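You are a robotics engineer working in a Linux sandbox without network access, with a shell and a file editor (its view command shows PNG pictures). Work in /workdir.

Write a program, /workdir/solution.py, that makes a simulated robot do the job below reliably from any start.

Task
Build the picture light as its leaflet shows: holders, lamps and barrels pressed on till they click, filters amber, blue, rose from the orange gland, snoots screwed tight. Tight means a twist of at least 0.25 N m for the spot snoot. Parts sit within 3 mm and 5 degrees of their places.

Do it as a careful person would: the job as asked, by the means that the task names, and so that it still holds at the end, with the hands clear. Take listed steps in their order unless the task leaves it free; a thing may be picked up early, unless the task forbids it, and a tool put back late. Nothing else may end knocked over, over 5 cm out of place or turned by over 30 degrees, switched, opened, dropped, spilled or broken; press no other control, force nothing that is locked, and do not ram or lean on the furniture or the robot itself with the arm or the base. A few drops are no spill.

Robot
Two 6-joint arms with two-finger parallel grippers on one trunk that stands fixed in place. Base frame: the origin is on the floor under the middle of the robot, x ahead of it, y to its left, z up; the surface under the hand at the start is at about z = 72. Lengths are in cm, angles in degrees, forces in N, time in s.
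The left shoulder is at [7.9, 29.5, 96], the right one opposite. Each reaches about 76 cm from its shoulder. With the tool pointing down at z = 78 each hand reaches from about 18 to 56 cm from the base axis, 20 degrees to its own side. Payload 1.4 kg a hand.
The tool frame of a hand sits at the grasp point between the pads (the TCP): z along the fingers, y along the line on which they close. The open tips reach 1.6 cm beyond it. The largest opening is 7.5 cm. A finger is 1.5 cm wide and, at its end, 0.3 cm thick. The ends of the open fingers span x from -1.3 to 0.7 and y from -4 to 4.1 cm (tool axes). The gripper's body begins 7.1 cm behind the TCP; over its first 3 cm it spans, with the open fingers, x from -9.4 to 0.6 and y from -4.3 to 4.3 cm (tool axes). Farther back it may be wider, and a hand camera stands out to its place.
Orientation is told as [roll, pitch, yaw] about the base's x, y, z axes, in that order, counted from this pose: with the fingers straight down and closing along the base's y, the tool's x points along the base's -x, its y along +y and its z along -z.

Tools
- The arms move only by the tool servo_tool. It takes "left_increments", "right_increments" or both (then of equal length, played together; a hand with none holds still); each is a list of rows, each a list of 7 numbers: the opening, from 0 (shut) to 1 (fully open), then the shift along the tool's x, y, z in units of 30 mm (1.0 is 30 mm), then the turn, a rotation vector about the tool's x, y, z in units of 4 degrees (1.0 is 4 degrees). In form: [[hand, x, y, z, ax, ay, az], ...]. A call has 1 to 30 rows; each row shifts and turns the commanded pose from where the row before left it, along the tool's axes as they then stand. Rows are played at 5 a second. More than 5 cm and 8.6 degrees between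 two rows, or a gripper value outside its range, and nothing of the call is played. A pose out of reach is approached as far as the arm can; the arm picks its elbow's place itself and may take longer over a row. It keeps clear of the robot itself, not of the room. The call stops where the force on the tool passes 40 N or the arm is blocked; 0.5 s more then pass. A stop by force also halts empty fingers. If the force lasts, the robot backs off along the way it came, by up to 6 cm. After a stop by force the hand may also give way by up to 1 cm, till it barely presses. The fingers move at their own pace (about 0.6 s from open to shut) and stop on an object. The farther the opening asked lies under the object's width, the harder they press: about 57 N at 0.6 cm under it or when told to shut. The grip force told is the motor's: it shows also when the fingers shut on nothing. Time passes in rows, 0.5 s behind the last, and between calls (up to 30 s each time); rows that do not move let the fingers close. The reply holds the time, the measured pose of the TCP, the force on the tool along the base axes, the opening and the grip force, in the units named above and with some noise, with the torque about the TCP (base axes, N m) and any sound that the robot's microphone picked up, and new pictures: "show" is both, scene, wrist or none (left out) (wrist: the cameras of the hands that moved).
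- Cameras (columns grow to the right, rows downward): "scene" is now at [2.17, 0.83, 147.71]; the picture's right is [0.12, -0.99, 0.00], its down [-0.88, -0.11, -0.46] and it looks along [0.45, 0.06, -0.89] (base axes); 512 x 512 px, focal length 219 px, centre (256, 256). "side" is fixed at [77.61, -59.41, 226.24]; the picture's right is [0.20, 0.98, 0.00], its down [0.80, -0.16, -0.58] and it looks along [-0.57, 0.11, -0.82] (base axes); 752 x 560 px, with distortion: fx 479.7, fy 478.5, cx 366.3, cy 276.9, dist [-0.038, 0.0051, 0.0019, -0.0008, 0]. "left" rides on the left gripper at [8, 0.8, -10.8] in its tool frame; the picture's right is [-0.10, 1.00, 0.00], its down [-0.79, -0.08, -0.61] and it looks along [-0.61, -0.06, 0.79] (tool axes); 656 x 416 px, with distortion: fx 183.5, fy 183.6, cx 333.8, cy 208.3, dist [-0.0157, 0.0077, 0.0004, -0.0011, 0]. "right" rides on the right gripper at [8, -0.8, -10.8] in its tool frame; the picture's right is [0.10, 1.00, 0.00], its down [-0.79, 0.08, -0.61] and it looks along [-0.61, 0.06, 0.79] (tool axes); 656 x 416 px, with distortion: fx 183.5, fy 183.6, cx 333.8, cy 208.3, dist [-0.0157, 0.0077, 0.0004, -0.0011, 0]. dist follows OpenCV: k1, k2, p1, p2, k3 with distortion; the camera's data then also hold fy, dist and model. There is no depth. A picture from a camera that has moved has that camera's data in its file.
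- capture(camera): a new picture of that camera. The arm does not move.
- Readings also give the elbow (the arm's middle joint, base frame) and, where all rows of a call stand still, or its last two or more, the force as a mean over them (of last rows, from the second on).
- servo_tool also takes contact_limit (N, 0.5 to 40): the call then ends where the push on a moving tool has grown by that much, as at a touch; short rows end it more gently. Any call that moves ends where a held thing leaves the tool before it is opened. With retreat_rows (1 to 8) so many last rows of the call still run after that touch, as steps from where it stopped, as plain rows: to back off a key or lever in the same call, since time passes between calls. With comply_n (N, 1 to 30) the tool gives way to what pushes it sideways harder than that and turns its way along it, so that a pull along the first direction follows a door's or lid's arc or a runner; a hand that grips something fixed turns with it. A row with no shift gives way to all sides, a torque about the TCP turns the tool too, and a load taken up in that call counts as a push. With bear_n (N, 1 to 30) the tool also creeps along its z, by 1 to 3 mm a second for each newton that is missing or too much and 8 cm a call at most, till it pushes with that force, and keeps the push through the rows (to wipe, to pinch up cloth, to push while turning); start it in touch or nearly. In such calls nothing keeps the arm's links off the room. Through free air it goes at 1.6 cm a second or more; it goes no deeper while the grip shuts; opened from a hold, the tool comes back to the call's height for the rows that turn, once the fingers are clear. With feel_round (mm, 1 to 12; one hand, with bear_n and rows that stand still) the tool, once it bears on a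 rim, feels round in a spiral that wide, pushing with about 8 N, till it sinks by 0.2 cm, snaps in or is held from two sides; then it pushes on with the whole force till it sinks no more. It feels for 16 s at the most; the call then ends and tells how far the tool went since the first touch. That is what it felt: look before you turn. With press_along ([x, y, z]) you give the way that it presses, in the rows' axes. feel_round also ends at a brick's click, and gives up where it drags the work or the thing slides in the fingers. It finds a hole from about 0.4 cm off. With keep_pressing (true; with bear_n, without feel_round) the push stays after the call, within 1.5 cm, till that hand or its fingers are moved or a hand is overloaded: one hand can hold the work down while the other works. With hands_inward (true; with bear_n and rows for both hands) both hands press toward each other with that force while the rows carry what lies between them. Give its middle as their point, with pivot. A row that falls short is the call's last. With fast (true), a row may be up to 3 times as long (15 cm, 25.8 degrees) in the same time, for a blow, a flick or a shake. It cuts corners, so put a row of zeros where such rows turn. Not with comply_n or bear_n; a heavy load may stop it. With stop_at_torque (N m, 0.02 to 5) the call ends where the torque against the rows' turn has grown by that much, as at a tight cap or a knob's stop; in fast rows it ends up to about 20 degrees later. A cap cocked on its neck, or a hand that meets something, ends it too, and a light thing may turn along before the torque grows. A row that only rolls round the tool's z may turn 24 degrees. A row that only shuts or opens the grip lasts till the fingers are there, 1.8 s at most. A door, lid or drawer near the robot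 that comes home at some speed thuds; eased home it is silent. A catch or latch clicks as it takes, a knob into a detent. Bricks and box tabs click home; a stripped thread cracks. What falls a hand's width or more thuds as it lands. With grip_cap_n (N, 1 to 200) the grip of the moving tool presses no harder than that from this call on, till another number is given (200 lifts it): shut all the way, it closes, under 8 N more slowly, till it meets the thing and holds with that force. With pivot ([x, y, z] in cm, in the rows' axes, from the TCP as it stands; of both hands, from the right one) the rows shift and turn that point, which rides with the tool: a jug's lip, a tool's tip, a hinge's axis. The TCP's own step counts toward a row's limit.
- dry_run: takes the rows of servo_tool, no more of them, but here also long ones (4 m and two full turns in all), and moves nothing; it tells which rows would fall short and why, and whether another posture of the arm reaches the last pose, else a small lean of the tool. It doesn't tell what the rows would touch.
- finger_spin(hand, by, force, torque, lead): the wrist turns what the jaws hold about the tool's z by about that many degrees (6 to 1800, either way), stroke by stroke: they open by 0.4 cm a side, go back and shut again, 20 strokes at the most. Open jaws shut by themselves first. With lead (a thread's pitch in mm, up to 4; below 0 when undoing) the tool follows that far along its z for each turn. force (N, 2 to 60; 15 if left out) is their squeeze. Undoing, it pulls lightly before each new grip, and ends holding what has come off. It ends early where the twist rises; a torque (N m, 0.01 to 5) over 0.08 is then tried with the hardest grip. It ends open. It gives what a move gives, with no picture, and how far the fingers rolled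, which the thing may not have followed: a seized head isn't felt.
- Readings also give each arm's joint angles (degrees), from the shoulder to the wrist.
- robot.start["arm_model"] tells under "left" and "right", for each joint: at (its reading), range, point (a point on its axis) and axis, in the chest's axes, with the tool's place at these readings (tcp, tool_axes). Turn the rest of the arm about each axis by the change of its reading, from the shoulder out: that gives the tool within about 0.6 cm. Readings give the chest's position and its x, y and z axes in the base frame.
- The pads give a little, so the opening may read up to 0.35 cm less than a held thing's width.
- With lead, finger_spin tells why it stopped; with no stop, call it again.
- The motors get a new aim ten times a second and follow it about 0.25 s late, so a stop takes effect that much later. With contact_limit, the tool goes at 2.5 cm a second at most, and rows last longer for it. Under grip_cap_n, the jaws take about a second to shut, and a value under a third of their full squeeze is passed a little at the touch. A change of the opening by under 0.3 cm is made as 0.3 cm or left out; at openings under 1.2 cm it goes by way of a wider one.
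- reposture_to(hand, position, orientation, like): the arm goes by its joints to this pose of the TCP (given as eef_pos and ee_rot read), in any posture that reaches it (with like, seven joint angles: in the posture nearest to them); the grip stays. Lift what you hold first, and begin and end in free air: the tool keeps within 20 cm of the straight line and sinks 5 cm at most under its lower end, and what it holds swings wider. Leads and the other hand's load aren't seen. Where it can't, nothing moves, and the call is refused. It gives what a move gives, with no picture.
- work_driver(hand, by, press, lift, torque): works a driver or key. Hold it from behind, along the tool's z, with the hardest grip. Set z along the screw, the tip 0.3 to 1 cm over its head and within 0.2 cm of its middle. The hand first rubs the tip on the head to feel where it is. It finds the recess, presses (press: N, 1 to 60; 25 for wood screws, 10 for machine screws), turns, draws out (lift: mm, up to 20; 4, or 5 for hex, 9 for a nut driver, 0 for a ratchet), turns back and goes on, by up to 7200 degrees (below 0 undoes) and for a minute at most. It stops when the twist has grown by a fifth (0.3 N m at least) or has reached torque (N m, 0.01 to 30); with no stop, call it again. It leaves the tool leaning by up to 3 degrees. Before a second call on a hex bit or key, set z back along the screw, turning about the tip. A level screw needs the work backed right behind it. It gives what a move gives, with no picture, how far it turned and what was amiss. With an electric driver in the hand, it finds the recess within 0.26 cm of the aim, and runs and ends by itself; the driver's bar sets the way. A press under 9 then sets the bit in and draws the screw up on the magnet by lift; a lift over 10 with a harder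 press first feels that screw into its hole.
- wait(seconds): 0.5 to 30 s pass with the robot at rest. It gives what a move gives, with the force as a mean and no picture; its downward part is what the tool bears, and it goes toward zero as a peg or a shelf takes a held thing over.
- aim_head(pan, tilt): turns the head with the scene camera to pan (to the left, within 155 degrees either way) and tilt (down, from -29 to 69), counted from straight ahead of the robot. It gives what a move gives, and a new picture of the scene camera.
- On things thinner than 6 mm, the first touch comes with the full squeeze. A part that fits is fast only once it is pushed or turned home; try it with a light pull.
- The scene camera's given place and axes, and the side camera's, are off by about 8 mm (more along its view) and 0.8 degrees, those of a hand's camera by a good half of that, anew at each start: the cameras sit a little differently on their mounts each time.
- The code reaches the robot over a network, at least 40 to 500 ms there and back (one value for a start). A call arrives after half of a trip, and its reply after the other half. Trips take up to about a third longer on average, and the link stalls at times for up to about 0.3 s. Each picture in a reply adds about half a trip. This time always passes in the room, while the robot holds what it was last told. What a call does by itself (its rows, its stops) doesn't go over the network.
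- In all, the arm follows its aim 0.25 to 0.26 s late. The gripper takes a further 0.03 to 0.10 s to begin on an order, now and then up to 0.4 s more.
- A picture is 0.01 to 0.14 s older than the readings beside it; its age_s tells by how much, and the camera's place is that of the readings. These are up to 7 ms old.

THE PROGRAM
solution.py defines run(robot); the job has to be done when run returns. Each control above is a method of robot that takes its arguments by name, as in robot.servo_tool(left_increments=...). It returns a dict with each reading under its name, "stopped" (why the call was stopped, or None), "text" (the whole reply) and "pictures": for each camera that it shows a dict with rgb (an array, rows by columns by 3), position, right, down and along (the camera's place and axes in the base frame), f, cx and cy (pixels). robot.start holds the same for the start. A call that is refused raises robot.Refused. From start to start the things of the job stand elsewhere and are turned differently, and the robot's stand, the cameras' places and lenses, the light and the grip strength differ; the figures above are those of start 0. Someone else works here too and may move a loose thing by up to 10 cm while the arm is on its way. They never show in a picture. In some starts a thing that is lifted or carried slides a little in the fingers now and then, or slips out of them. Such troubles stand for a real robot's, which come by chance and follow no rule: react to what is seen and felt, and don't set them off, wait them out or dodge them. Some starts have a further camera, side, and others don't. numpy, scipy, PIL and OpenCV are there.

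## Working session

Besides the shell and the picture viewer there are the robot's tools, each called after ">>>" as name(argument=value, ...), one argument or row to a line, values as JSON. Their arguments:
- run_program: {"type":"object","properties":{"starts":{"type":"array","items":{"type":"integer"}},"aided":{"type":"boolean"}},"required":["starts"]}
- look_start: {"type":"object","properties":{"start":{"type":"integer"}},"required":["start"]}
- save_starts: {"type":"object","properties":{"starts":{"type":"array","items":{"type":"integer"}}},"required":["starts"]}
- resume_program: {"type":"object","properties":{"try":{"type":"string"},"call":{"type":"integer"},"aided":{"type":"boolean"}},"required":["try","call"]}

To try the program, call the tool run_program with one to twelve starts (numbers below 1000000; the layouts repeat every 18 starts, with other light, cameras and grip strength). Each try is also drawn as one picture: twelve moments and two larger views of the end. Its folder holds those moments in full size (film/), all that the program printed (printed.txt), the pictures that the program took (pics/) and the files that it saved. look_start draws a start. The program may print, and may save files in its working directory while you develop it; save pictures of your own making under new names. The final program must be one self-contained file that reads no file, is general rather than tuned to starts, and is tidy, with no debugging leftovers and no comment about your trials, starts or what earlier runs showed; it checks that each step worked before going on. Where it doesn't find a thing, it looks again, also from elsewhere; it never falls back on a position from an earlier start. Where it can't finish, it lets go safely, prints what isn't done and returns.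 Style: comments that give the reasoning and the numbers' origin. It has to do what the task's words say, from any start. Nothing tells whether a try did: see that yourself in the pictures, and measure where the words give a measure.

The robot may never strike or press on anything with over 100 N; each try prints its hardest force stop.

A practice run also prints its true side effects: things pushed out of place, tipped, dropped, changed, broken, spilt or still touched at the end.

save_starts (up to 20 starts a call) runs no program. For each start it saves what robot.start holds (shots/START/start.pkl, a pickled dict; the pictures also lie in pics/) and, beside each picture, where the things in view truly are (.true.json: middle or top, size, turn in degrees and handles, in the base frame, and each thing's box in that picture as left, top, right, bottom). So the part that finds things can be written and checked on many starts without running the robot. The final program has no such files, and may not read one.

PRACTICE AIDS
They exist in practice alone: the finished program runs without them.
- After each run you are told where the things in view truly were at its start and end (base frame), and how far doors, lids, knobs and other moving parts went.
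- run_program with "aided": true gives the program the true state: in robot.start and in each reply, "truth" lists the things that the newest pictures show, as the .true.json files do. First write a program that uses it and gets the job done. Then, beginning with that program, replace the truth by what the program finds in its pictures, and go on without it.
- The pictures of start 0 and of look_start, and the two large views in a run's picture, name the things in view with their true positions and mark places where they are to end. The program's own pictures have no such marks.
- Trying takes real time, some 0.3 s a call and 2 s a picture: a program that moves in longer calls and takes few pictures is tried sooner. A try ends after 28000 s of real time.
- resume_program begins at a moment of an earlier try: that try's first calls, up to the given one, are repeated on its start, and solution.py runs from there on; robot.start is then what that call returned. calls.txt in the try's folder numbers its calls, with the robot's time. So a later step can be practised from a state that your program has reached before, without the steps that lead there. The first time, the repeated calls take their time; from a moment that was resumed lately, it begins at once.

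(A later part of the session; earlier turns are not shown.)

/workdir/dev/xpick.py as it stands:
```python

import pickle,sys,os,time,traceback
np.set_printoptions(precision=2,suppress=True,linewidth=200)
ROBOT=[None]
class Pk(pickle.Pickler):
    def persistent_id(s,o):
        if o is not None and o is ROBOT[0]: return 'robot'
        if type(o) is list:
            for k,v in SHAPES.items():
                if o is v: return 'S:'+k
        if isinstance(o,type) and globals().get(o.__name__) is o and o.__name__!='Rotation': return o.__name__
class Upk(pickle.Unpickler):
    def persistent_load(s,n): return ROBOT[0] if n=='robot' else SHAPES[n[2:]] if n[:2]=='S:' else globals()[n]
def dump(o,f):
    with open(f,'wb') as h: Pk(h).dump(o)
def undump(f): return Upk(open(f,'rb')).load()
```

```bash
cd /workdir; cat dev/src/40_arm.py dev/src/45_motion.py dev/src/27_hand.py; cat dev/xdo.py | head -80
```

```text
# ---------------------------------------------------------------------------
# The arms: what the readings truly mean
# ---------------------------------------------------------------------------

# The true joints differ from the read ones by an offset, found anew at each start, and by
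# two small terms that belong to the build (fitted to camera poses): a sag under the weight
# that a joint carries, in degrees per N m, and a share of the joint's lag behind its aim.
SAG = np.array([0, 0.05, -0.08, 0.5, 1.4, 0])
PLAY = np.array([-0.35, -0.08, -0.05, -0.08, -0.15, -0.1])
LINK_WEIGHTS = np.array([14.7, 9.8, 4.4, 3.9, 7.8])  # N


def sag(base, joints):
    frames = joint_frames(base, joints)
    at = [frame[:3, 3] for frame in frames]
    middles = np.array([(at[1] + at[2]) / 2, (at[2] + at[3]) / 2, at[3], at[4], at[5] + 6.5 * frames[6][:3, 2]])
    torques = [np.cross(middles[max(k - 1, 0):] - at[k], -Z).T @ LINK_WEIGHTS[max(k - 1, 0):]
               @ frames[k][:3, axis] / 100 for k, axis in enumerate(JOINT_AXES)]
    return SAG * torques


def read_pose(reply, side):
    rotation = Rotation.from_euler("xyz", reply[side + "_ee_rot"], degrees=True).as_matrix()
    return pose(reply[side + "_eef_pos"], rotation @ FINGERS_DOWN)


class State:
    """An arm's readings at one moment."""

    def __init__(self, side, base, reply, aim):
        self.read = read_pose(reply, side)
        self.joints = backward(base, self.read)
        self.lag = np.zeros(6) if aim is None else backward(base, aim) - self.joints
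        self.bend = sag(base, self.joints) + PLAY * np.clip(self.lag, -1, 1)
        self.width, self.grip = reply[side + "_width"], reply[side + "_grip_force"]
        self.force = np.array(reply.get(side + "_mean force", reply[side + "_contact_force"]))
        self.torque = np.array(reply[side + "_torque"])


class ArmModel:
    """One arm's geometry with its errors: joint offsets, the camera's mounting, the stand."""

    # Usual size and spread of the errors (cm and degrees), fitted to pictures of the bar.
    USUAL = np.array([0] * 12 + [0, 0, -0.5, 0, -0.7, 0])
    SPREAD = np.array([1.5, 0.5, 1, 2, 2, 2.2] + [0.4] * 3 + [0.3] * 3 + [0.2, 0.25, 0.3, 0.25, 0.25, 0.01])

    def __init__(self, side, start):
        self.side = side
        swing_axis, shoulder = start["arm_model"][side]["point"][:2]
        self.given_base = pose(np.round(start["chest position"], 1) + [*swing_axis[:2], shoulder[2]])
        picture = start["pictures"][side]
        axes = Rotation.from_matrix(np.stack([picture[k] for k in ("right", "down", "along")], 1))
        self.given_mount = inverse(read_pose(start, side)) @ pose(picture["position"], axes.as_matrix())
        self.adopt(self.USUAL)

    def adopt(self, errors):
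        self.errors = errors
        self.mount, self.base = nudged(self.given_mount, errors[6:12]), nudged(self.given_base, errors[12:])

    def true_pose(self, state):
        return forward(self.base, state.joints + state.bend + self.errors[:6])

# How far a joint that has slid comes to rest short of its aim (degrees), and the motors'
# springs (N m a degree). Both were measured; the springs by pressing on the board.
FRICTION = np.array([0.33, 1.2, 1.0, 0.65, 0.6, 0.65])
SPRINGS = np.radians([80, 80, 80, 10, 10, 10])


class Trouble(Exception):
    """A step did not go as planned; the caller looks again and plans anew."""


class Arm(ArmModel):
    """An arm that is told true poses: it allows for the readings' errors and for friction."""

    def __init__(self, robot, side):
        super().__init__(side, robot.start)
        self.robot, self.aim, self.opening, self.other, self.held = robot, None, FULL_OPENING, None, None
        self.outward, self.clicks = 1 if side == "left" else -1, 0
        self.task, self.failed = None, []  # the tool pose that it now works at, and those where work failed
        # Friction varies, so it is learnt in use: for steady sliding, and for the wrist's small steps.
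        self.friction, self.lags = FRICTION.copy(), FRICTION.copy()
        self.read(robot.start)

    def read(self, reply):
        self.reply, self.state = reply, State(self.side, self.given_base, reply, self.aim)

    @property
    def joints(self):
        return self.state.joints + self.state.bend + self.errors[:6]

    @property
    def tool(self):
        return forward(self.base, self.joints)

    def call(self, control, **arguments):
        try:
            reply = getattr(self.robot, control)(**arguments)
        except self.robot.Refused as refusal:
            raise Trouble(str(refusal)) from refusal
        self.clicks += "snap" in reply["text"]
        self.read(reply)
        self.other.read(reply)
        return reply

    def forget_aim(self):
        """Where the commanded pose is not known, make it the read one."""
        self.aim = self.state.read
        with suppress(Trouble):
            self.call("reposture_to", hand=self.side, position=self.reply[self.side + "_eef_pos"],
                      orientation=self.reply[self.side + "_ee_rot"])

    def trust(self, view):
        """Shift the model so that it has the hand where this fitted view has it."""
        self.base = view.tool @ inverse(self.true_pose(view.state)) @ self.base

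    def lead(self, joints, point, force):
        """How far ahead to aim the joints to press at a point with this force (or each of several)."""
        return np.degrees(force @ jacobian(self.base, joints, point)[..., :3, :]) / 100 / SPRINGS

    def aims_along(self, path, stride, push=0.0):
        """The angles to command so that the true joints go through the path's corners."""
        corners = [self.joints, *path]
        steps = [corners[0]]
        for first, last in zip(corners, corners[1:]):
            tools = forward(self.base, np.linspace(first, last, 9))
            length = np.linalg.norm(np.diff(tools[:, :3, 3], axis=0), axis=1).max()
            angle = np.linalg.norm(to_vector(tools[1:, :3, :3] @ inverse(tools[:-1])[:, :3, :3]), axis=1).max()
            count = int(np.ceil(8 * max(length / stride, angle / (2 * stride), 1e-3)))
            steps.extend(np.linspace(first, last, count + 1)[1:])
        aims, ahead, resting = [], np.zeros(6), steps[0]
        for step in steps[1:]:
            # A joint that is to move is aimed ahead by its friction; the others rest.
            moving = np.abs(step - resting) > 0.1
            ahead = np.where(moving, self.friction * np.sign(step - resting), ahead)
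            resting = np.where(moving, step, resting)
            lead = ahead + self.lead(step, forward(self.base, step)[:3, 3], -push * Z)
            aims.append(step - self.errors[:6] - sag(self.base, step) - PLAY * np.clip(lead, -1, 1) + lead)
        return np.array(aims)

    def row(self, first, last):
        step = inverse(first) @ last
        return np.r_[self.opening / FULL_OPENING, step[:3, 3] / 3, to_vector(step[:3, :3]) / 4].tolist()

    def allows(self, path, push=0.0):
        """Ask the robot whether it would go this way and push at its end, or stop short of its own body."""
        aims = self.aims_along(path, 4.0)
        if push:
            lead = self.lead(path[-1], forward(self.base, path[-1])[:3, 3], -push * Z)
            aims = np.r_[aims, aims[-1] + np.outer(np.linspace(0.25, 1, 4), lead)]
        chosen = np.unique(np.linspace(0, len(aims) - 1, 30).round().astype(int))
        poses = [self.aim, *forward(self.given_base, aims[chosen])]
        rows = [self.row(first, last) for first, last in zip(poses, poses[1:])]
        return "fall short" not in self.robot.dry_run(**{self.side + "_increments": rows})["text"]

    def send(self, aims, rest, **options):
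        """Command these angles one after the other, then rest some rows for the arm to settle."""
        poses = [self.aim]
        for aim in forward(self.given_base, np.reshape(aims, (-1, 6))):
            first, step = poses[-1], inverse(poses[-1]) @ aim
            # A row may be 5 cm and 8.6 degrees long.
            count = int(max(np.linalg.norm(step[:3, 3]) / 4.8, np.linalg.norm(to_vector(step[:3, :3])) / 8.4)) + 1
            poses += [between(first, aim, (k + 1) / count) for k in range(count)]
        poses += poses[-1:] * rest
        for first in range(0, len(poses) - 1, 30):
            batch = poses[first:first + 31]
            rows = [self.row(before, after) for before, after in zip(batch, batch[1:])]
            try:
                self.aim = batch[-1]
                reply = self.call("servo_tool", **{self.side + "_increments": rows}, **options)
            except Trouble:
                self.aim = batch[0]
                raise
            if reply["stopped"] or "out of reach" in reply["text"]:
                # Either leaves the commanded poses of both arms elsewhere than they were sent.
                self.forget_aim()
                self.other.forget_aim()
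                raise Trouble(reply["stopped"] or "a pose was out of reach")
        return reply

    def follow(self, path, stride=4.0, rest=3, push=0.0, **options):
        """Go through these true joint angles, `stride` cm a row."""
        return self.send(self.aims_along(path, stride, push), rest, **options)

    def line_to(self, *goals):
        """The joints along straight lines from the tool through the goals."""
        tools = [self.tool]
        for goal in goals:
            first, step = tools[-1], inverse(tools[-1]) @ goal
            count = int(max(np.linalg.norm(step[:3, 3]) / 1.5, np.linalg.norm(to_vector(step[:3, :3])) / 7)) + 1
            tools += [between(first, goal, (k + 1) / count) for k in range(count)]
        path = backward(self.base, np.array(tools[1:]))
        if joint_room(path).min() < -4:
            raise Trouble("a straight way leaves the arm's reach")
        # The wrist works at about the shoulder's height, so going up or down hardly takes the
        # elbow, which then sticks and jumps. It stays at rest, or else it turns early and steadily.
        start, change = self.joints[2], path[-1, 2] - self.joints[2]
        for elbows in (np.full(len(path), start), start + change * np.minimum(np.linspace(0, 1.5, len(path) + 1)[1:], 1)):
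            steady = np.array([with_elbow(self.base, joints, elbow) for joints, elbow in zip(path, elbows)])
            leans = np.abs((steady - path)[:, 1:4].sum(1))
            if leans[-1] < 2.5 and leans.max() < 6 and joint_room(steady).min() > -4:
                return list(steady)
        return list(path)

    def come_down(self, path, **options):
        """Follow a way down and tell how far the TCP ends off it.

        The faster a joint goes, the further it overshoots, so the shoulder always keeps one pace.
        """
        before, goal = forward(self.base, path[-2:])[:, :3, 3]
        stride = 1.45 * np.linalg.norm(goal - before) / max(abs(path[-1][1] - path[-2][1]), 1e-3)
        self.follow(path, np.clip(stride, 0.5, 1.1), **options)
        return self.tool[:3, 3] - goal

    def wiggle(self, point, sideways, inwards=0.0):
        """Bear on the point with 5 N while a side force goes twice round, so that a ring slides off a rim."""
        outwards = unit((point - self.base[:3, 3]) * [1, 1, 0])
        circle = np.r_[np.full(16, sideways), 0][:, None] * (turn(2, 45 * np.arange(1, 18)) @ outwards)
        forces = np.minimum(np.arange(1, 18) / 3, 1)[:, None] * (circle - inwards * outwards - 5 * Z)
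        self.send(self.state.joints + self.lead(self.joints, point, forces), 2)

    def grip(self, opening):
        self.opening = min(opening, FULL_OPENING)
        try:
            self.send([], 4)
        except Trouble:  # the hand was wedged off its aim, and is now aimed where it stands
            self.send([], 4)

    def view(self):
        return View(self, self.robot.capture(camera=self.side)["pictures"][self.side], self.state)


def leaning(arm, place, lean, yaw):
    """The tool at a place, turned by yaw and leaning away from the arm's base."""
    out = turn(2, heading(place - arm.base[:3, 3]))
    return pose(place, out @ turn(1, -lean) @ out.T @ turn(2, yaw) @ FINGERS_DOWN)

# The hand in the tool frame, from the gripper's data and its outline in its own camera.
FULL_OPENING = 7.5
FINGER = np.array([(0.7, 0, 1.6), (-0.9, 0, 1.6), (0.7, 0.35, 1.6), (-0.9, 0.35, 1.6),
                   (0.7, 0, -7), (0.7, 2.4, -6), (-9.3, 0, -5.8), (-9.3, 2.4, -5.8)])
HAND_BODY = [block(10, 9.6, -10.1, -7.1, HAND, at=(-4.4, 0)), block(6.4, 6.4, -20, -10, HAND, at=(-4.4, 0)),
             block(3, 3.6, -13.4, -9.8, HAND, at=(8.6, 0)), block(9, 2, -13.6, -11.6, HAND, at=(3, 0))]


def hand_solids(width):
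    return [Solid((FINGER + [0, width / 2, 0]) * [1, side, 1], HAND) for side in (-1, 1)] + HAND_BODY


def outline(solids, spacing):
    """Points along the edges of the solids."""
    points = [np.linspace(first, last, int(np.linalg.norm(last - first) / spacing) + 2)
              for solid in solids for first, last in solid.edge_ends]
    points = np.concatenate(points)
    return points[np.sort(np.unique(np.round(points / (0.25 * spacing)), axis=0, return_index=True)[1])]


FINGER_POINTS = outline([Solid(FINGER, HAND)], 1.5)
# Besides the edges, the body's face between the fingers, which a part could poke into.
BODY_POINTS = np.concatenate([outline(HAND_BODY, 3.0), [(x, y, -7.1) for x in (-6, -3) for y in (-1.6, 1.6)]])


def finger_points(width):
    finger = FINGER_POINTS + [0, width / 2, 0]
    return np.concatenate([finger, finger * [1, -1, 1]])


def hand_points(width):
    return np.concatenate([finger_points(width), BODY_POINTS])


# The upper arm, forearm and wrist, each in the frame of the joint that it follows.
LIMBS = {1: [block(8, 9, -4, 30, HAND)],
         2: [block(31, 8, -3, 10, HAND, at=(12.5, 0))],
         3: [block(8, 9, -11, 4, HAND)],
         4: [block(9, 7, -6, 4, HAND)]}
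LIMB_BALLS = {2: np.array([[16, 0, 6], [20, 0, 6]]), 3: np.array([[0, 0, 0], [0, 0, -4]]), 4: np.zeros((1, 3))}
def fetch1(B,kind,slot):
    G=holds(kind);best=[]
    for p in B.loose:
        if p.kind==kind and p.frame[2,2]>.99:
            pl=Plan(B,p,slot,G);c=pl.picks();best.append((c.min(),len(best),pl,*np.unravel_index(c.argmin(),c.shape)))
    c,_,pl,k,g=min(best);arm=B.arms[k];p=pl.part;note('FETCH',kind,arm.side,p.frame[:3,3],'cost',round(c,1),'lean',lean_of(G[g]))
    arm.opening=pick_opening(kind);B.travel(arm,backward(arm.base,shifted(p.frame@inverse(G[g]),APPROACH*Z)))
    v=look_round(B,arm);f=p.frame.copy();q=fit_things([v],[p],B.scene(),LYING[:5]+(LYING[5] if kind in KEYED else .01,),(8,6,4,3,2,1.5));note('seen',round(q,2),p.frame[:3,3]-f[:3,3],to_vector(p.frame[:3,:3]@f[:3,:3].T))
    take(B,arm,p,G[g])
    if kind=='lamp': see_plug(B,arm)
    c,t=seat_costs(B,arm,kind,slot,p.grip[None]);note('seat cost',c,t)
    return Mounting(B,arm,slot,t[0])
def done(B,M):
    p=M.arm.held;p.frame=M.seat;B.stations[M.slot][p.kind]=p;let_go(M.arm);r=M.arm.robot.capture(camera=M.arm.side);note('TRUTH',truth_near(r,p.frame[:3,3]))
def tr(arm,c):
    r=arm.reply;o=''
    for t in r.get('truth',[]):
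        if t['name']=='ceiling bar' or (NAMES.get(t['name']) in('snoot','barrel','holder') and np.hypot(*(np.array(t['centre'][:2])-c[:2]))<2): o+=' %s%.1f y%.0f'%(t['name'][-3:],t['centre'][2],t['yaw'])
    return o
def about(c,deg,tool): return pose(c)@pose(rotation=turn(2,deg))@pose(-c)@tool
def twist(arm,c):
    s=arm.state;return s.torque[2]+np.cross(arm.tool[:3,3]-c,s.force)[2]/100
def truth_all(B):
    T={}
    for e in LOG:
        for t in e['rep'].get('truth',[]): T[(t['name'],tuple(np.round(np.array(t['centre'])/1.5)))]=t
    T=list(T.values());b=[t for t in T if t['name']=='ceiling bar'][-1]
    M=B.bar.frame@pose(rotation=turn(2,180*(b['yaw']>0)))@inverse(pose([*b['centre'][:2],BOARD_TOP],turn(2,b['yaw']))@pose([.9,0,0]))
    return [(NAMES[t['name']],apply(M,np.array([t['centre']]))[0],t.get('tilt') or 0,t['yaw']) for t in T if t['name'] in NAMES]
def compare(B):
    T=truth_all(B);o=[]
    for p in B.loose:
        k,c,t,y=min(T,key=lambda t:np.linalg.norm(t[1]-p.middle));e=np.linalg.norm(c-p.middle);dt=angle_between(p.frame[:3,2],Z)-t
        if k!=p.kind or e>.4 or abs(dt)>2 or t>5: o.append('%s%s t%d e%.1f dt%.0f'%('' if k==p.kind else 'WRONG ',p.kind,t,e,dt))
    note('RESULT',' | '.join(o),'MISSING',B.missing)
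LIMIT=3600
def after_step(stage):
    if NOW[0]>LIMIT: raise RuntimeError('dev time limit')
    B=stage.bench;n=sum(p.fast for p in B.built)
    if not any(a.held for a in B.arms) and n!=getattr(B,'nck',0):
        B.nck=n;checkpoint('n%d'%n,B.order)
def job(robot,B,order,upto=7):
    if order is None: order=prepare(B)
    B.order=order
    if RESUME:
        for a in B.arms: a.forget_aim()
    if not B.built: clear_behind(B)
    for st in stages_for(B,order)[:upto]:
        if not st.carry_out(): note('GAVE UP',st.kind);empty_hands(st);return
    for a in B.arms: B.clear_away(a)
    note('ALL DONE')
Bench.last_place=None;Arm.clicks=0
Arm.task=None;Arm.failed=[]
Bench.bar_lost=False
def _ga(s,n):
    if n=='friction': s.friction=FRICTION.copy();return s.friction
    raise AttributeError(n)
Arm.__getattr__=_ga
Bench.order=None
Bench.stops_made=[]
```

```bash
cd /workdir; cat dev/src/75_mount.py; cat dev/t61.py; cat dev/t64.py; cat dev/unaided.py
```

```text
# ---------------------------------------------------------------------------
# Mounting a part
# ---------------------------------------------------------------------------

LAMP_TOP = 2.6  # cm over the barrel's entry
OVER_FILTER = 1.05  # cm over its seat: a snoot stands on its filter at 1.5, on its barrel's rim at 0.75


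class Search:
    """Where a socket may truly be, from where it seems to be, judged by how deep each try sank."""

    CELL = 0.04

    def __init__(self, part, fingers, fixed, sightline, free):
        steps, entry = np.arange(-110, 111) * self.CELL, part.frame
        ground = entry[:3, 3] + np.stack(np.meshgrid(steps, steps, [0], indexing="ij"), -1).reshape(-1, 3)

        def heights(things, side):
            eye = entry[:3, 3] + 2000 * side * Z
            rays = unit(ground - eye)
            return np.clip(2000 * side + cast(eye, rays, things)[0] * rays[:, 2], -9, 9).reshape(len(steps), -1)

        def sinks(thing):
            under = heights([thing], -1)
            under[:30] = under[-30:] = under[:, :30] = under[:, -30:] = 9
            rows, columns = np.nonzero(under < 1.2)
            return np.array([[np.min(under[rows, columns] - top[rows + i, columns + j], initial=free)
                              for j in range(-30, 31)] for i in range(-30, 31)])

        # Chamfers and the play of the stack forgive about one cell on each side.
        top = cv2.erode(heights(fixed, 1), np.ones((3, 3)))
        alone = sinks(part)
        # In its socket, the part sinks less than `free` where the fingers meet the rim before.
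        self.sunk = min(alone.max(), max(sinks(fingers)[alone > alone.max() - 0.05].min(), 0.2))
        self.sinks = np.minimum(alone, self.sunk)
        self.offsets = np.stack(np.meshgrid(*[steps[95:-95]] * 3, indexing="ij"), -1)
        # A picture tells least of the distance along its line of sight.
        along = self.offsets @ sightline
        across = np.linalg.norm(self.offsets - along[..., None] * sightline, axis=-1)
        self.belief = (1 + (along / 0.4)**2 + (across / 0.17)**2)**-4.0

    def best(self):
        """The offset at which the part is likeliest to go in."""
        # Where a part goes in over a wide span, as a lamp's pins do in the slot, the middle is the safest.
        wanted = (self.sinks > self.sunk - 0.05) * np.outer(*[cv2.getGaussianKernel(len(self.sinks), 12)] * 2)
        chances = fftconvolve(self.belief.sum(2), cv2.GaussianBlur(wanted, (0, 0), 1.5), "same")
        height = np.average(self.offsets[..., 2], weights=self.belief)
        return np.r_[self.offsets[np.unravel_index(chances.argmax(), chances.shape)][0, :2], height]

    def learn(self, reached):
        """Take in where the part came to rest; gives the chance that this is in the socket."""
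        beside = reached - self.offsets
        rows, columns = np.moveaxis(np.clip(np.round(beside[..., :2] / self.CELL).astype(int) + 30, 0, 60), -1, 0)
        surprise = np.minimum(-beside[..., 2], self.sunk) - self.sinks[rows, columns]
        self.belief *= 0.03 + cv2.GaussianBlur(np.exp(-0.5 * (surprise / 0.07)**2), (0, 0), 1.2)
        self.inside = cv2.dilate(1.0 * (self.sinks[rows, columns] > self.sunk - 0.05), np.ones((3, 3))) * (surprise > -0.1)
        return np.average(self.inside, weights=self.belief)

    def refute(self):
        """Take in that the last try was not in the socket after all."""
        self.belief *= 1 - 0.85 * self.inside


class Mounting:
    """Brings the part that an arm holds into its socket and fixes it there.

    The fits leave about half a millimetre, but a joint that starts to slide jumps by half a
    degree, which is 4 mm for the shoulder. So the large joints only bring the part near. The
    wrist, backed off and returned, sets it over the socket; the shoulder alone then lowers it.
    """

    def __init__(self, bench, arm, slot, spin):
        self.bench, self.arm, self.slot, self.spin = bench, arm, slot, spin
        self.kind, self.stack = arm.held.kind, list(bench.stations[slot].values())
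        self.offset, self.clicks = np.zeros(6), arm.clicks

    @property
    def seat(self):
        return seat_of(self.bench, self.kind, self.slot) @ pose(rotation=turn(2, self.spin))

    @property
    def entry(self):
        return nudged(tilted(self.arm, self.kind, shifted(self.seat, KINDS[self.kind].entry * Z)), self.offset)

    @property
    def part(self):
        return self.arm.tool @ self.arm.held.grip

    @property
    def depth(self):
        return self.entry[2, 3] - self.part[2, 3]

    @property
    def height(self):
        return self.part[2, 3] - self.seat[2, 3]

    @property
    def caught(self):
        """Whether the part may be fast, so that lifting it would drag the bar. A snoot's thread takes at once."""
        if self.kind == "snoot":
            return self.height < OVER_FILTER and np.linalg.norm((self.part - self.seat)[:2, 3]) < 0.8
        return self.arm.clicks > self.clicks

    def joints_for(self, frame):
        return backward(self.arm.base, frame @ inverse(self.arm.held.grip))

    def sight(self):
        """Measure the part, the hand and the socket in one picture."""
        bench, held, view = self.bench, self.arm.held, self.arm.view()
        stand_up(bench)
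        if not see_held(bench, view):
            raise Trouble(f"the {held.kind} does not show in the fingers")
        share = fit_to_bar(bench, view)
        note("bar", round(share, 2))
        if share < 0.35:
            bench.bar_lost = True
            raise Trouble("the bar is not where it was")
        held.frame = view.tool @ held.grip
        self.arm.trust(view)
        if self.stack:
            # A holder has some degrees of play in its slot, and all on it sways with it.
            q = fit_things([view], self.stack, [*bench.scene(), held], (0.12, 0.12, 0.04, 1.5, 1.5, 1.5),
                       (6, 4, 3, 2, 1.5), self.stack[0].frame @ pose(0.6 * Z))
            note("stack", round(q, 2), to_vector(self.stack[0].frame[:3, :3] @ seat_of(bench, "holder", self.slot)[:3, :3].T), self.stack[0].frame[:3, 3] - seat_of(bench, "holder", self.slot)[:3, 3])
        self.sightline = unit(held.middle - view.eye)

    def lowering(self):
        """The joints' turns that bring the part to its entry, by shoulder and wrist.

        Also gives where it would land by the shoulder alone (x, y, z and turn, from the entry),
        and the slopes of these four by the joints.
        """
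        part, entry = self.part, self.entry
        slopes = jacobian(self.arm.base, self.arm.joints, part[:3, 3])[[0, 1, 2, 5]]
        wanted = np.r_[entry[:3, 3] - part[:3, 3], to_vector(entry[:3, :3] @ part[:3, :3].T)[2] * (self.kind in KEYED)]
        free = [1, 3, 4, 5] if self.kind in KEYED else [1, 3, 4]
        turns = np.zeros(6)
        turns[free] = np.linalg.solve(slopes[:len(free), free], wanted[:len(free)])
        return turns, slopes[:, 1] * wanted[2] / slopes[2, 1] - wanted, slopes

    def set_wrist(self, tolerance=0.07):
        arm = self.arm
        for _ in range(4):
            turns, landing, slopes = self.lowering()
            if np.hypot(*landing[:2]) < tolerance and abs(landing[3]) < 0.8:
                return
            sideways = np.linalg.norm(slopes[:2] - np.outer(slopes[:2, 1], slopes[2] / slopes[2, 1]), axis=0)
            needed = np.r_[0, 0, 0, (np.abs(turns) * sideways > 0.6 * tolerance)[3:5], abs(landing[3]) > 0.7]
            way = needed * np.where(slopes[2] > 0, -1, 1)  # backing off then lifts the part
            goal = arm.state.joints + needed * turns
            arm.send([goal - 1.6 * way, goal - 1.6 * way, goal + way * arm.lags], 2)
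            arm.lags += 0.3 * needed * (np.clip(way * arm.state.lag, 0.4, 1.1) - arm.lags)

    def swing(self, height):
        """Bring the part to this height over its entry by the shoulder alone."""
        change = np.eye(6)[1] * (self.depth + height) / self.lowering()[2][2, 1]
        change += FRICTION * np.sign(change)
        self.arm.send([self.arm.state.joints + share * change for share in (0.5, 0.7, 0.85, 1)], 2)

    def hover(self, height):
        """Come down to this height over the entry, on the arc that the shoulder will follow."""
        joints = self.joints_for(self.entry)
        joints[1] += height / jacobian(self.arm.base, joints, self.entry[:3, 3])[2, 1]
        tool = forward(self.arm.base, joints)
        self.arm.follow(self.arm.line_to(shifted(tool, 0.9 * Z), tool), 0.8, rest=2)

    def pass_lamp(self):
        """Bring the barrel's lower end down round its lamp, which leaves it 4 mm on each side."""
        for attempt in range(6):
            self.offset[:3] = turn(2, 140 * attempt) @ [0.25 * (attempt > 1), 0, LAMP_TOP]
            self.hover(0.9)
            self.set_wrist(tolerance=0.1)
            self.swing(-0.9)
            note("lamp passed?", self.part[:3, 3] - self.entry[:3, 3])
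            if self.depth > 0.45:
                self.offset[:3] = 0
                return
            self.swing(1.2)
            self.sight()
        raise Trouble("the barrel does not pass over its lamp")

    def approach(self):
        """Bring the part over its socket; gives the search for that, and a height that is clear of it."""
        arm = self.arm
        # A lamp stands in the way of its barrel, which must first be set right over it.
        proud = [part for part in self.stack if (self.kind, part.kind) == ("barrel", "lamp")]
        go_above(self.bench, arm, self.entry @ inverse(arm.held.grip), 4 + LAMP_TOP * bool(proud),
                 HARDEST if self.kind in CLICKING else 8)
        self.sight()
        if proud:
            self.pass_lamp()
        hand = Thing("hand", self.entry @ inverse(arm.held.grip), hand_solids(arm.state.width)[:2])
        search = Search(arm.held.at(self.entry), hand, [self.bench.bar, *(part for part in self.stack if part not in proud)],
                        self.sightline, 0.3 if self.kind in CLICKING else 0.42)
        note("hover", round(0.55 - search.sinks[22:-22, 22:-22].min(), 2), "sunk", search.sunk, "in-area mm2", 0.16 * np.sum(search.sinks >= search.sunk - 0.05), search.best())
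        return search, 0.55 - search.sinks[22:-22, 22:-22].min()

    def rise(self, height):
        """Swing up clear of the socket; a sticking shoulder may need telling twice."""
        for _ in range(2):
            if self.depth > -0.3:
                self.swing(height + 0.2)

    def enter(self, fix=True):
        """Try the part on its socket till it is in, each time where that is now likeliest."""
        fix = fix and self.kind in CLICKING
        (search, height), pressed = self.approach(), False
        self.hover(height)
        self.set_wrist(tolerance=0.12)
        for attempt in range(12):
            if attempt % 3 == 0 or pressed:
                self.sight()
            self.offset = np.r_[search.best(), 0, 0, (self.kind in KEYED) * min(attempt / 2, 5) * np.sin(2.4 * attempt)]
            self.set_wrist()
            self.swing(-0.45 - search.sunk)
            if self.caught:
                return
            reached = self.part[:3, 3] - self.entry[:3, 3] + self.offset[:3]
            chance = search.learn(reached)
            note("peck", attempt, "aim", 10 * self.offset[:3], "reached", 10 * reached, "chance", round(chance, 2), truth_near(self.arm.reply, self.seat[:3, 3], 1.5, self.kind))
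            # A light press does no harm and often slips the part in, so it is tried on a small chance.
            pressed = chance > 0.1 or reached[2] < -0.12 if fix else chance > 0.6
            if not pressed:
                self.rise(height)
                continue
            self.straighten()
            if self.press(attempt) if fix else self.height < KINDS[self.kind].entry - search.sunk + 0.17:
                return
            search.refute()
            self.hover(height)
        raise Trouble(f"the {self.kind} does not find its socket")

    def slip_on(self):
        """Hook the snoot's far edge over its barrel, tip it upright and wiggle it down onto the thread."""
        arm, height = self.arm, self.approach()[1]
        outwards = unit((self.seat - arm.base)[:3, 3] * [1, 1, 0])
        for attempt in range(4):
            self.offset[:3] = 0.05 * outwards + 0.08 * attempt * turn(2, 140 * attempt + 40) @ outwards
            self.hover(height)
            self.sight()
            self.set_wrist(tolerance=0.1)
            self.swing(-0.6)
            note("snoot down", self.part[:3, 3] - self.seat[:3, 3], tz(self))
            arm.wiggle(self.part[:3, 3], 3, inwards=1.5)
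            self.straighten()
            for sideways in (3.5, 4.5, 5.5):
                note("snoot", tz(self))
                if self.height > 0.45:  # on its thread, it is 0.25 over its seat
                    arm.wiggle(self.part[:3, 3], sideways)
            note("snoot end", tz(self))
            if self.height < OVER_FILTER:
                return
        raise Trouble("the snoot does not find its barrel")

    def mount(self):
        try:
            if self.kind == "snoot":
                self.slip_on()
            else:
                self.enter()
        except Trouble:
            if not self.caught:
                raise

    def straighten(self):
        """Tip the part upright about its lower end, which a light push keeps in the socket."""
        for _ in range(2):
            part = self.part
            tilt = np.degrees(np.cross(part[:3, 2], Z))
            if np.linalg.norm(tilt) > 1:
                path = [self.joints_for(nudged(part, np.r_[0, 0, 0, share * tilt])) for share in np.linspace(0.2, 1, 5)]
                self.arm.follow(path, 1.0, push=6)
                note("straight", np.degrees(np.cross(self.part[:3, 2], Z)), self.part[:3, 3] - self.seat[:3, 3], self.arm.state.force)

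    def press(self, attempt):
        """Push straight down, harder and harder, till the part clicks."""
        arm = self.arm
        anchor, per_newton = arm.state.joints, arm.lead(arm.joints, self.part[:3, 3], -Z)
        force, entry = 6, KINDS[self.kind].entry
        for goal in (14, 22, 28, 33, 38, 44):
            try:
                arm.send(anchor + np.outer(np.linspace(force, goal, 4 if force else 9)[1:], per_newton), 2)
                force = goal
            except Trouble:
                force = 0  # the robot took the wrist's lag for a block, and has eased off
            note("press", goal, self.part[:3, 3] - self.seat[:3, 3], arm.state.force, arm.clicks > self.clicks)
            # At 14 N, what is in its socket has sunk half way to its seat. A part on the rim is spared
            # the hard push, with a growing allowance, since its height may be misjudged.
            on_rim = goal == 14 and self.height > 0.6 * entry + 0.08 + min(0.02 * attempt, 0.15)
            on_rim |= not force and self.height > entry - 0.12  # eased off, the height reads true
            if self.caught or on_rim or abs(arm.state.width - arm.held.hold.width) > 0.5:
                break
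        if force:
            arm.send(anchor + np.outer(np.linspace(force, 2, 5)[1:], per_newton), 2)
        note("unloaded", self.part[:3, 3] - self.seat[:3, 3], arm.state.force)
        return self.caught
exec(open('/workdir/dev/unaided.py').read())
run='049_start144';B=bench_of(run);note=print
B.loose=[p for p in B.loose if p.kind not in('holder','lamp')];build_up(B,['holder']);build_up(B,['lamp'],(0,1))
print(B.missing)
V=fitted(B,[pic(B,run,k,2.0) for k in names(run,360,375)])
sn=min(B.loose,key=lambda p:np.linalg.norm(p.middle-[46,18,75]))
for refit in (0,1):
    if refit: print(recognise(B,best_views(V,sn.middle,4),sn,.42),sn.middle)
    C=candidates(B,V,np.array([45,22,75.]));print('cands',np.round(C,1))
    for c in C[:3]:
        s,p=identify(B,V,c,True);print(round(s,2),p and (p.middle,angle_between(p.frame[:3,2],Z)))
    s,p=identify(B,V,np.array([45.1,21.4,73.2]),True);print('at truth',round(s,2),p and (p.middle,angle_between(p.frame[:3,2],Z)))
W=fitted(B,[pic(B,run,k,2.0) for k in names(run,380,423)])
print(len(W),'cands',np.round(candidates(B,W),1))
s,p=identify(B,W,np.array([45.1,21.4,73.2]),True);print('at truth',round(s,2),p and (p.middle,angle_between(p.frame[:3,2],Z)))
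exec(open('/workdir/dev/t63.py').read().split("if __name__")[0])
def cases():
    for n,k,kind,fr in pickle.load(open('/workdir/dev/bad0.pkl','rb'))+pickle.load(open('/workdir/dev/bad1.pkl','rb')):
        B=full(n);p0=B.loose[k];p=Thing(kind,fr)
        B.loose=[q for q in B.loose if q is not p0 and list(KINDS).index(q.kind)>=list(KINDS).index(p.kind)]+[p]
        for kk in list(KINDS)[:list(KINDS).index(kind)]:
            for s in range(3): B.stations[s][kk]=Thing(kk,seat_of(B,kk,s))
        yield n,B,p
if __name__=='__main__':
  for n,B,p in cases():
    loc=apply(inverse(B.board.frame),p.middle[None])[0];pts=apply(p.frame,p.corners)
    print(n,p.kind,p.middle.round(0),'board',loc[:2].round(0),'tilt',int(angle_between(p.frame[:3,2],Z)),'dir',int(heading(p.frame[:3,2])),{o.kind:round(float(clearance(pts,[o])),1) for o in B.scene(p,B.table,B.board)+B.around if clearance(pts,[o])<2.5})
"""offline bench from the pictures of an unaided run"""
exec(open('/workdir/dev/lib.py').read())
import json,re
class Dummy:
    def __init__(s,n): s.start=pickle.load(open(f'/workdir/shots/{n}/start.pkl','rb'))
def pic(B,run,name,width=7.5):
    f=f'/workdir/runs/{run}/pics/{name}';p=json.load(open(f+'.json'));p['rgb']=cv2.imread(f+'.png')[...,::-1].copy()
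    side=name.split('_')[1];arm=B.arms[side=='right']
    ax=Rotation.from_matrix(np.stack([p[k] for k in('right','down','along')],1)).as_matrix()
    rd=pose(p['position'],ax)@inverse(arm.given_mount)
    rep={side+'_eef_pos':rd[:3,3],side+'_ee_rot':Rotation.from_matrix(rd[:3,:3]@FINGERS_DOWN.T).as_euler('xyz',degrees=True),side+'_width':width,side+'_grip_force':0,side+'_contact_force':[0,0,0],side+'_torque':[0,0,0]}
    v=View(arm,p,State(side,arm.given_base,rep,None));v.i=name;return v
def names(run,a=1,b=9999):
    L=sorted((int(f.split('_')[0]),f[:-4]) for f in os.listdir(f'/workdir/runs/{run}/pics') if f.endswith('.png') and ('left' in f or 'right' in f))
    return [n for k,n in L if a<=k<=b]
def bench_of(run,parts=True):
    n=int(run.split('start')[1]);ck=f'/workdir/runs/{run}/off.ck'
    if os.path.exists(ck): return undump(ck)
    B=Bench(Dummy(n));N=names(run);V=[pic(B,run,k) for k in N[:24]]
    assert B.calibration.begin(V[:10]);[v.place() for v in V]
    print(B.calibration.refine(V,(7,5,4,3,2,2,1.5),[B.bar,B.board]))
    B.around=[*surroundings(B.board),*(find_leaflet(B,V,p) for p in LEAFLETS)]
    B.order=find_gland(B,V);find_neighbours(B,V)
    for place in candidates(B,V):
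        s,p=identify(B,V,place,False)
        if s>SURE and angle_between(p.frame[:3,2],Z)<2: add_loose(B,V,p)
    for a in B.arms: a.reply={k:v for k,v in a.reply.items() if k!='pictures'};a.robot=None
    dump(B,ck);return B
def build_up(B,kinds,slots=(0,1,2)):
    for k in kinds:
        for s in slots:
            p=B.stations[s][k]=Thing(k,seat_of(B,k,s));p.fast=True;p.turned=0
```

```bash
cd /workdir; cat runs/049_start151/printed.txt | head -30; wc -l runs/049_start151/calls.txt; sed -n '150,260p' runs/049_start151/calls.txt | cut -c1-150; cat dev/t63.py | head -30
```

```text
Setback with the holder: stopped in row 5 (right hand): the held thing left the tool; the commanded pose is now the measured one.
Setback with the holder: no hand can get at the holder.
Setback with the holder: no hand can get at the holder.
Setback with the holder: no hand can get at the holder.
Setback with the holder: no hand can get at the holder.
Setback with the holder: no hand can get at the holder.
Setback with the holder: no hand can get at the holder.
Setback with the holder: no hand can get at the holder.
Setback with the holder: no hand can get at the holder.
Setback with the holder: no hand can get at the holder.
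Setback with the holder: no hand can get at the holder.
Setback with the holder: no hand can get at the holder.
Setback with the holder: no hand can get at the holder.
Setback with the holder: no hand can get at the holder.
Setback with the holder: no hand can get at the holder.
Not done: still to mount: 1 x holder, 3 x lamp, 3 x barrel, 1 x amber, 1 x blue, 1 x rose, 3 x snoot (no hand can get at the holder).
467 runs/049_start151/calls.txt
150 281.8 s servo_tool
151 282.1 s capture
152 282.8 s dry_run
153 289.6 s servo_tool
154 290.8 s servo_tool
155 291.1 s dry_run
156 291.3 s capture
157 294.3 s servo_tool
158 296.1 s servo_tool
159 297.8 s servo_tool
160 298.1 s capture
161 300.3 s servo_tool
162 302.1 s servo_tool
163 303.9 s servo_tool
164 305.9 s servo_tool
165 307.9 s servo_tool
166 309.8 s servo_tool
167 312.0 s servo_tool
168 314.6 s servo_tool
169 316.9 s servo_tool
170 317.8 s reposture_to
171 318.8 s reposture_to
172 322.1 s servo_tool
173 323.1 s reposture_to
174 324.1 s reposture_to
175 327.4 s servo_tool
176 328.4 s reposture_to
177 329.3 s reposture_to
178 331.1 s servo_tool
179 334.1 s servo_tool
180 344.6 s dry_run
181 348.9 s servo_tool
182 349.2 s dry_run
183 349.5 s capture
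184 353.2 s servo_tool
185 358.3 s servo_tool
186 363.6 s servo_tool
187 369.1 s servo_tool
188 371.0 s servo_tool
189 373.0 s servo_tool
190 373.3 s capture
191 374.5 s dry_run
192 376.8 s servo_tool
193 377.8 s reposture_to
194 378.8 s reposture_to
195 380.6 s servo_tool
196 380.9 s dry_run
197 383.9 s servo_tool
198 384.1 s capture
199 384.6 s dry_run
200 387.1 s servo_tool
201 387.4 s capture
202 387.9 s dry_run
203 391.0 s servo_tool
204 391.3 s capture
205 402.6 s dry_run
206 407.0 s servo_tool
207 407.3 s capture
208 407.7 s dry_run
209 410.1 s servo_tool
210 410.4 s capture
211 410.8 s dry_run
212 413.6 s servo_tool
213 413.9 s capture
214 416.8 s dry_run
215 419.7 s servo_tool
216 420.0 s capture
217 420.4 s dry_run
218 422.4 s servo_tool
219 422.7 s capture
220 423.1 s dry_run
221 425.1 s servo_tool
222 425.4 s capture
223 436.3 s dry_run
224 439.5 s servo_tool
225 439.7 s capture
226 440.2 s dry_run
227 442.6 s servo_tool
228 442.8 s capture
229 443.3 s dry_run
230 445.9 s servo_tool
231 446.1 s capture
232 458.1 s dry_run
233 461.8 s servo_tool
234 462.1 s capture
235 462.6 s dry_run
236 464.9 s servo_tool
237 465.2 s capture
238 465.6 s dry_run
239 468.6 s servo_tool
240 468.9 s capture
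241 473.0 s dry_run
242 476.1 s servo_tool
243 476.4 s capture
244 476.8 s dry_run
245 478.8 s servo_tool
246 479.1 s capture
247 479.5 s dry_run
248 481.5 s servo_tool
249 481.8 s capture
250 493.0 s dry_run
251 496.2 s servo_tool
252 496.5 s capture
253 496.9 s dry_run
254 499.3 s servo_tool
255 499.6 s capture
256 500.1 s dry_run
257 502.6 s servo_tool
258 502.9 s capture
259 513.4 s dry_run
260 516.6 s servo_tool
exec(open('/workdir/dev/off.py').read())
def full(n):
    B=offline(n);B.around=[*surroundings(B.board),*(Thing('leaflet',B.board.frame@p,LEAFLET_ROOM) for p in LEAFLETS)]
    B.neighbours=[Thing(k,B.board.frame@pose(p)) for k,p in NEIGHBOURS.items()];return B
def drops(n,count,rng,kinds=('holder',)):
    B=full(n);out=[]
    for p0 in [p for p in B.loose if p.kind in kinds]:
        for _ in range(count*5):
            if sum(o[0] is p0 for o in out)>=count: break
            at=p0.middle+np.r_[rng.normal(0,3,2),0];tilt,roll,_=RESTS[p0.kind][rng.choice({'holder':[1,1,2],'lamp':[1,1,2]}.get(p0.kind,[0,1,2]))]
            p=Thing(p0.kind,shifted(pose(rotation=turn(2,rng.uniform(0,360)))@resting(p0.kind,tilt,roll),np.r_[at[:2],floor_under(B,at)]))
            pts=apply(p.frame,outline(p.solids,.5));real=[Thing('leaflet',B.board.frame@q) for q in LEAFLETS]
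            if clearance(pts,B.scene(p0)+real)>-.02: out.append((p0,p))
    return B,out
if __name__=='__main__':
  rng=np.random.default_rng(int(sys.argv[1]));bad=[];tot={}
  for n in range(int(sys.argv[1]),18,2):
    if not os.path.exists(f'/workdir/shots/{n}/start.pkl'): continue
    B,D=drops(n,4,rng,('holder','lamp','barrel','snoot'));all_=B.loose
    for p0,p in D:
        B.loose=[q for q in all_ if q is not p0 and list(KINDS).index(q.kind)>=list(KINDS).index(p.kind)]+[p]
        c=min(handling(B,p,p.frame[None],grips_of(p.kind,h),h).min() for h in [KINDS[p.kind].hold,*SPARE_HOLDS.get(p.kind,[])])
        t=tot.setdefault(p.kind,[0,0]);t[0]+=1;t[1]+=c==np.inf
        if c==np.inf: bad.append((n,all_.index(p0),p.kind,p.frame))
  print(tot);pickle.dump(bad,open('/workdir/dev/bad%s.pkl'%sys.argv[1],'wb'))
```

```bash
cd /workdir; cat dev/xbase.py; cat dev/lib.py; cat dev/strip.py
```

```text
LOG=[];BENCH=[None];TAG=[None];CALL0=[0];NOW=[0.]
def note(*a): print('[%d %.0fs]'%(CALL0[0]+len(LOG)-1,NOW[0]),*a,file=OUT[0],flush=True)
OUT=[sys.stdout]
class Spy:
    def __init__(s,r): s.r=r;s.start=r.start;s.Refused=r.Refused;LOG.append(dict(fn='start',kw={},rep=dict(r.start),aim={},tag=None))
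    def __getattr__(s,n):
        if n.startswith('__'): raise AttributeError(n)
        def f(**kw):
            rep=getattr(s.r,n)(**kw);B=BENCH[0];NOW[0]=rep.get('time_s',NOW[0])
            LOG.append(dict(fn=n,kw=kw,rep=dict(rep),aim={a.side:None if a.aim is None else a.aim.copy() for a in B.arms} if B else {},tag=TAG[0]))
            if n=='capture' and B:
                LOG[-1]['state']=dict(base={a.side:a.base.copy() for a in B.arms},errors={a.side:a.errors.copy() for a in B.arms},held={a.side:(a.held.kind,a.held.grip.copy()) for a in B.arms if a.held},
                    things=[(t.kind,t.frame.copy()) for t in B.scene(B.table)],nbuilt=len(B.built))
            for l in rep['text'].split('\n'):
                if n!='dry_run' and l.strip() and not l.startswith(('left','right','chest','head','time_s','picture','taken','stops so far')): note('  |',n,l[:300])
            return rep
        return f
def checkpoint(name,state=None):
    n=CALL0[0]+len(LOG)-1;dump((n,BENCH[0],state),name+'.ck');note('CHECKPOINT',name,'call',n)
_Bench=Bench.__init__
def _init(s,robot): _Bench(s,robot);BENCH[0]=s
Bench.__init__=_init
_run=globals().get('run')
def run(robot):
    OUT[0]=open('out.txt','w');t0=time.time()
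    robot=ROBOT[0]=Spy(robot);state=None
    try:
        if 'main' not in globals(): return _run(robot)
        if RESUME:
            CALL0[0],B,state=undump('/workdir/runs/'+RESUME+'.ck');BENCH[0]=B
            for a in B.arms: a.read(robot.start)
        else: B=Bench(robot)
        main(robot,B,state)
    except Exception:
        import traceback;traceback.print_exc(file=OUT[0])
    finally: note('real',round(time.time()-t0),'cpu',round(time.process_time()));pickle.dump(LOG,open('log.pkl','wb'));OUT[0].flush()
RESUME=None
NAMES={'lamp holder':'holder','spot lamp':'lamp','spot barrel':'barrel','spot snoot':'snoot','rose filter':'rose','blue filter':'blue','amber filter':'amber'}
def truth_parts(B):
    T={}
    for e in LOG:
        for t in e['rep'].get('truth',[]): T[(t['name'],tuple(t['centre']))]=t
    T=list(T.values());b=[t for t in T if t['name']=='ceiling bar'][0];P=[]
    M=B.bar.frame@pose(rotation=turn(2,180*(b['yaw']>0)))@inverse(pose([*b['centre'][:2],BOARD_TOP],turn(2,b['yaw']))@pose([.9,0,0]))
    for t in T:
        if t['name'] in NAMES:
            p=Thing(NAMES[t['name']],pose(rotation=turn(2,t['yaw'])@turn(0,t['tilt'] or 0)));p.frame=M@shifted(p.frame,np.array(t['centre'])-p.middle);P.append(p)
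            if not t['tilt']: p.frame[2,3]=BOARD_TOP
    return P
def truth_near(rep,at,r=3.5,kind=None):
    return ' '.join('%s%s y%.0f t%s'%(t['name'][-6:],t['centre'],t['yaw'],t.get('tilt')) for t in rep.get('truth',[]) if 'yaw' in t and ((t['name']=='ceiling bar' and not kind) or np.hypot(*(np.array(t['centre'][:2])-at[:2]))<r) and (not kind or NAMES.get(t['name']) in (kind,KINDS[kind].socket)))
def tz(M):
    T=M.arm.reply.get('truth',[]);s=M.seat[:3,3]
    g=lambda n:min([t for t in T if NAMES.get(t['name'])==n] or [dict(centre=[0,0,0],tilt=0)],key=lambda t:np.linalg.norm(np.array(t['centre'])-s))
    a,b=g('snoot'),g('barrel');return '%.2f(%.1f t%s b%s)'%(M.height,a['centre'][2]-b['centre'][2]-3.53,a.get('tilt'),b.get('tilt'))
import glob,os,sys,pickle
_d='/workdir/dev/src'
for _f in sorted(glob.glob(_d+'/*.py')): exec(compile(open(_f).read(),_f,'exec'))
exec(open('/workdir/dev/xpick.py').read())
note=lambda *a:None
def overlay(view,things,others=(),scale=3,crop=None,found=None,label=None):
    im=cv2.resize(view.rgb[...,::-1],None,fx=scale,fy=scale,interpolation=cv2.INTER_CUBIC)
    def dot(p,c):
        for x,y in (p+.5)*scale-.5: cv2.circle(im,(int(round(x*4)),int(round(y*4))),3,c,-1,cv2.LINE_8,2)
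    for t in things:
        oth=[o for o in list(things)+list(others) if o is not t]
        if t.kind=='hand':
            for s in t.solids:
                for a,b in s.edge_ends: dot(np.clip(view.pixels(apply(t.frame,np.linspace(a,b,25))),-9,999),(255,255,0))
            continue
        p,n,c=Edges.expected(view,t,oth,3.0)
        dot(view.pixels(apply(t.frame,p)),(0,255,0))
    for e in found or []: dot(e.targets,(0,0,255))
    if crop is not None:
        x0,y0,x1,y1=[int(c) for c in crop];P=300*scale
        im=cv2.copyMakeBorder(im,P,P,P,P,0)[P+y0*scale:P+y1*scale,P+x0*scale:P+x1*scale].copy()
    cv2.putText(im,str(getattr(view,'i','')) if label is None else label,(3,12),0,.45,(0,255,255))
    return im
def sheet(ims,cols,out='/workdir/dev/m.png'):
    h=max(i.shape[0] for i in ims);w=max(i.shape[1] for i in ims)
    W=np.zeros((h*((len(ims)+cols-1)//cols),w*cols,3),np.uint8)
    for k,i in enumerate(ims): W[k//cols*h:k//cols*h+i.shape[0],k%cols*w:k%cols*w+i.shape[1]]=i
    cv2.imwrite(out,W)
def load(run,tags=None):
    log=pickle.load(open(run+'/log.pkl','rb'))
    arms={s:ArmModel(s,log[0]['rep']) for s in('left','right')};V=[];last=None
    for i,e in enumerate(log):
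        if 'left_eef_pos' in e['rep']: last=e
        if (tags is None or e.get('tag') in tags):
            for side,c in e['rep'].get('pictures',{}).items():
                if side in arms:
                    v=View(arms[side],c,State(side,arms[side].given_base,last['rep'],last['aim'].get(side)));v.i=i;v.last=last;v.entry=e;V.append(v)
    return log,arms,V
def loadcal(run,tags=('cal','survey')):
    log,arms,V=load(run,tags);C=Calibration([arms['left'],arms['right']]);f=run+'/cal2.pkl'
    if not os.path.exists(f):
        x=pickle.load(open(run+'/cal.pkl','rb'))
        if len(x)==30:
            W=load(run,('cal','survey'))[2]
            for v in W: v.arm=arms[v.arm.side]
            C.begin([v for v in W if v.entry['tag']=='cal']);[v.place() for v in W];print(C.refine(W,(7,5,4,3,2,2,1.5),[C.bar,C.board]));x=C.numbers
        pickle.dump(x,open(f,'wb'))
    C.numbers=pickle.load(open(f,'rb'));C.cameras([],C.numbers);C.bar.frame,C.board.frame=flat_pose(C.numbers[36:39]),flat_pose(C.numbers[39:])
    for v in V:v.place()
    return log,C,V
def captures(run,start=None):
    """views of an experiment, each with .things and .held as the program had them before the picture"""
    run='/workdir/runs/'+run;log=pickle.load(open(run+'/log.pkl','rb'));st=pickle.load(open('/workdir/runs/'+start+'/log.pkl','rb'))[0]['rep'] if start else log[0]['rep'];V=[];last=None
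    for i,e in enumerate(log):
        if 'left_eef_pos' in e['rep']: last=e
        if 'state' in e:
            side=e['kw']['camera'];S=e['state'];a=ArmModel(side,st);a.adopt(S['errors'][side]);a.base=S['base'][side]
            v=View(a,e['rep']['pictures'][side],State(side,a.given_base,last['rep'],last['aim'].get(side)));v.i=i;v.entry=e;v.things=[Thing(k,f) for k,f in S["things"] if k in SHAPES];v.held=a.held=None
            if side in S['held']: k,g=S['held'][side];v.held=a.held=Thing(k,v.tool@g);v.held.grip=g
            v.built=v.things[2:2+S['nbuilt']];V.append(v)
    return V
def around(v,p,r=45): c=v.pixels(np.array([p]))[0];return (c[0]-r,c[1]-r,c[0]+r,c[1]+r)
NAMES={'lamp holder':'holder','spot lamp':'lamp','spot barrel':'barrel','spot snoot':'snoot','rose filter':'rose','blue filter':'blue','amber filter':'amber'}
"""strip.py OUT: the final single file from dev/src."""
import glob,re,sys,ast
src=''.join(open(f).read() for f in sorted(glob.glob('/workdir/dev/src/*.py')))
out=[]
for l in src.split('\n'):
    s=l.strip()
    if s.startswith(('note(','TAG[0]','after_step(')): continue
    out.append(l)
src='\n'.join(out)
src=src.replace("""            q = fit_things([view], self.stack, [*bench.scene(), held], (0.12, 0.12, 0.04, 1.5, 1.5, 1.5),
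""","""            fit_things([view], self.stack, [*bench.scene(), held], (0.12, 0.12, 0.04, 1.5, 1.5, 1.5),
""")
src=src.replace("""(0.12, 0.12, 0.04, 1.5, 1.5, 1.5),
                       (6, 4, 3""","""(0.12, 0.12, 0.04, 1.5, 1.5, 1.5),
                       (6, 4, 3""")
src=re.sub(r'\n{4,}','\n\n\n',src)
src=re.sub(r'([^\n])\n\n(# -{20,}\n#)',r'\1\n\n\n\2',src)
src=re.sub(r'([^\n-])\n\n(def |class )',r'\1\n\n\n\2',src)
src=src.rstrip('\n')+'\n'
ast.parse(src)
for w in ('note(','TAG','pickle','truth','checkpoint','tz(','traceback'):
    if re.search(r'\b'+re.escape(w),src): print('LEFT',w)
open(sys.argv[1],'w').write(src)
print(len(src.split('\n')),'lines; longest',max(map(len,src.split('\n'))))
```

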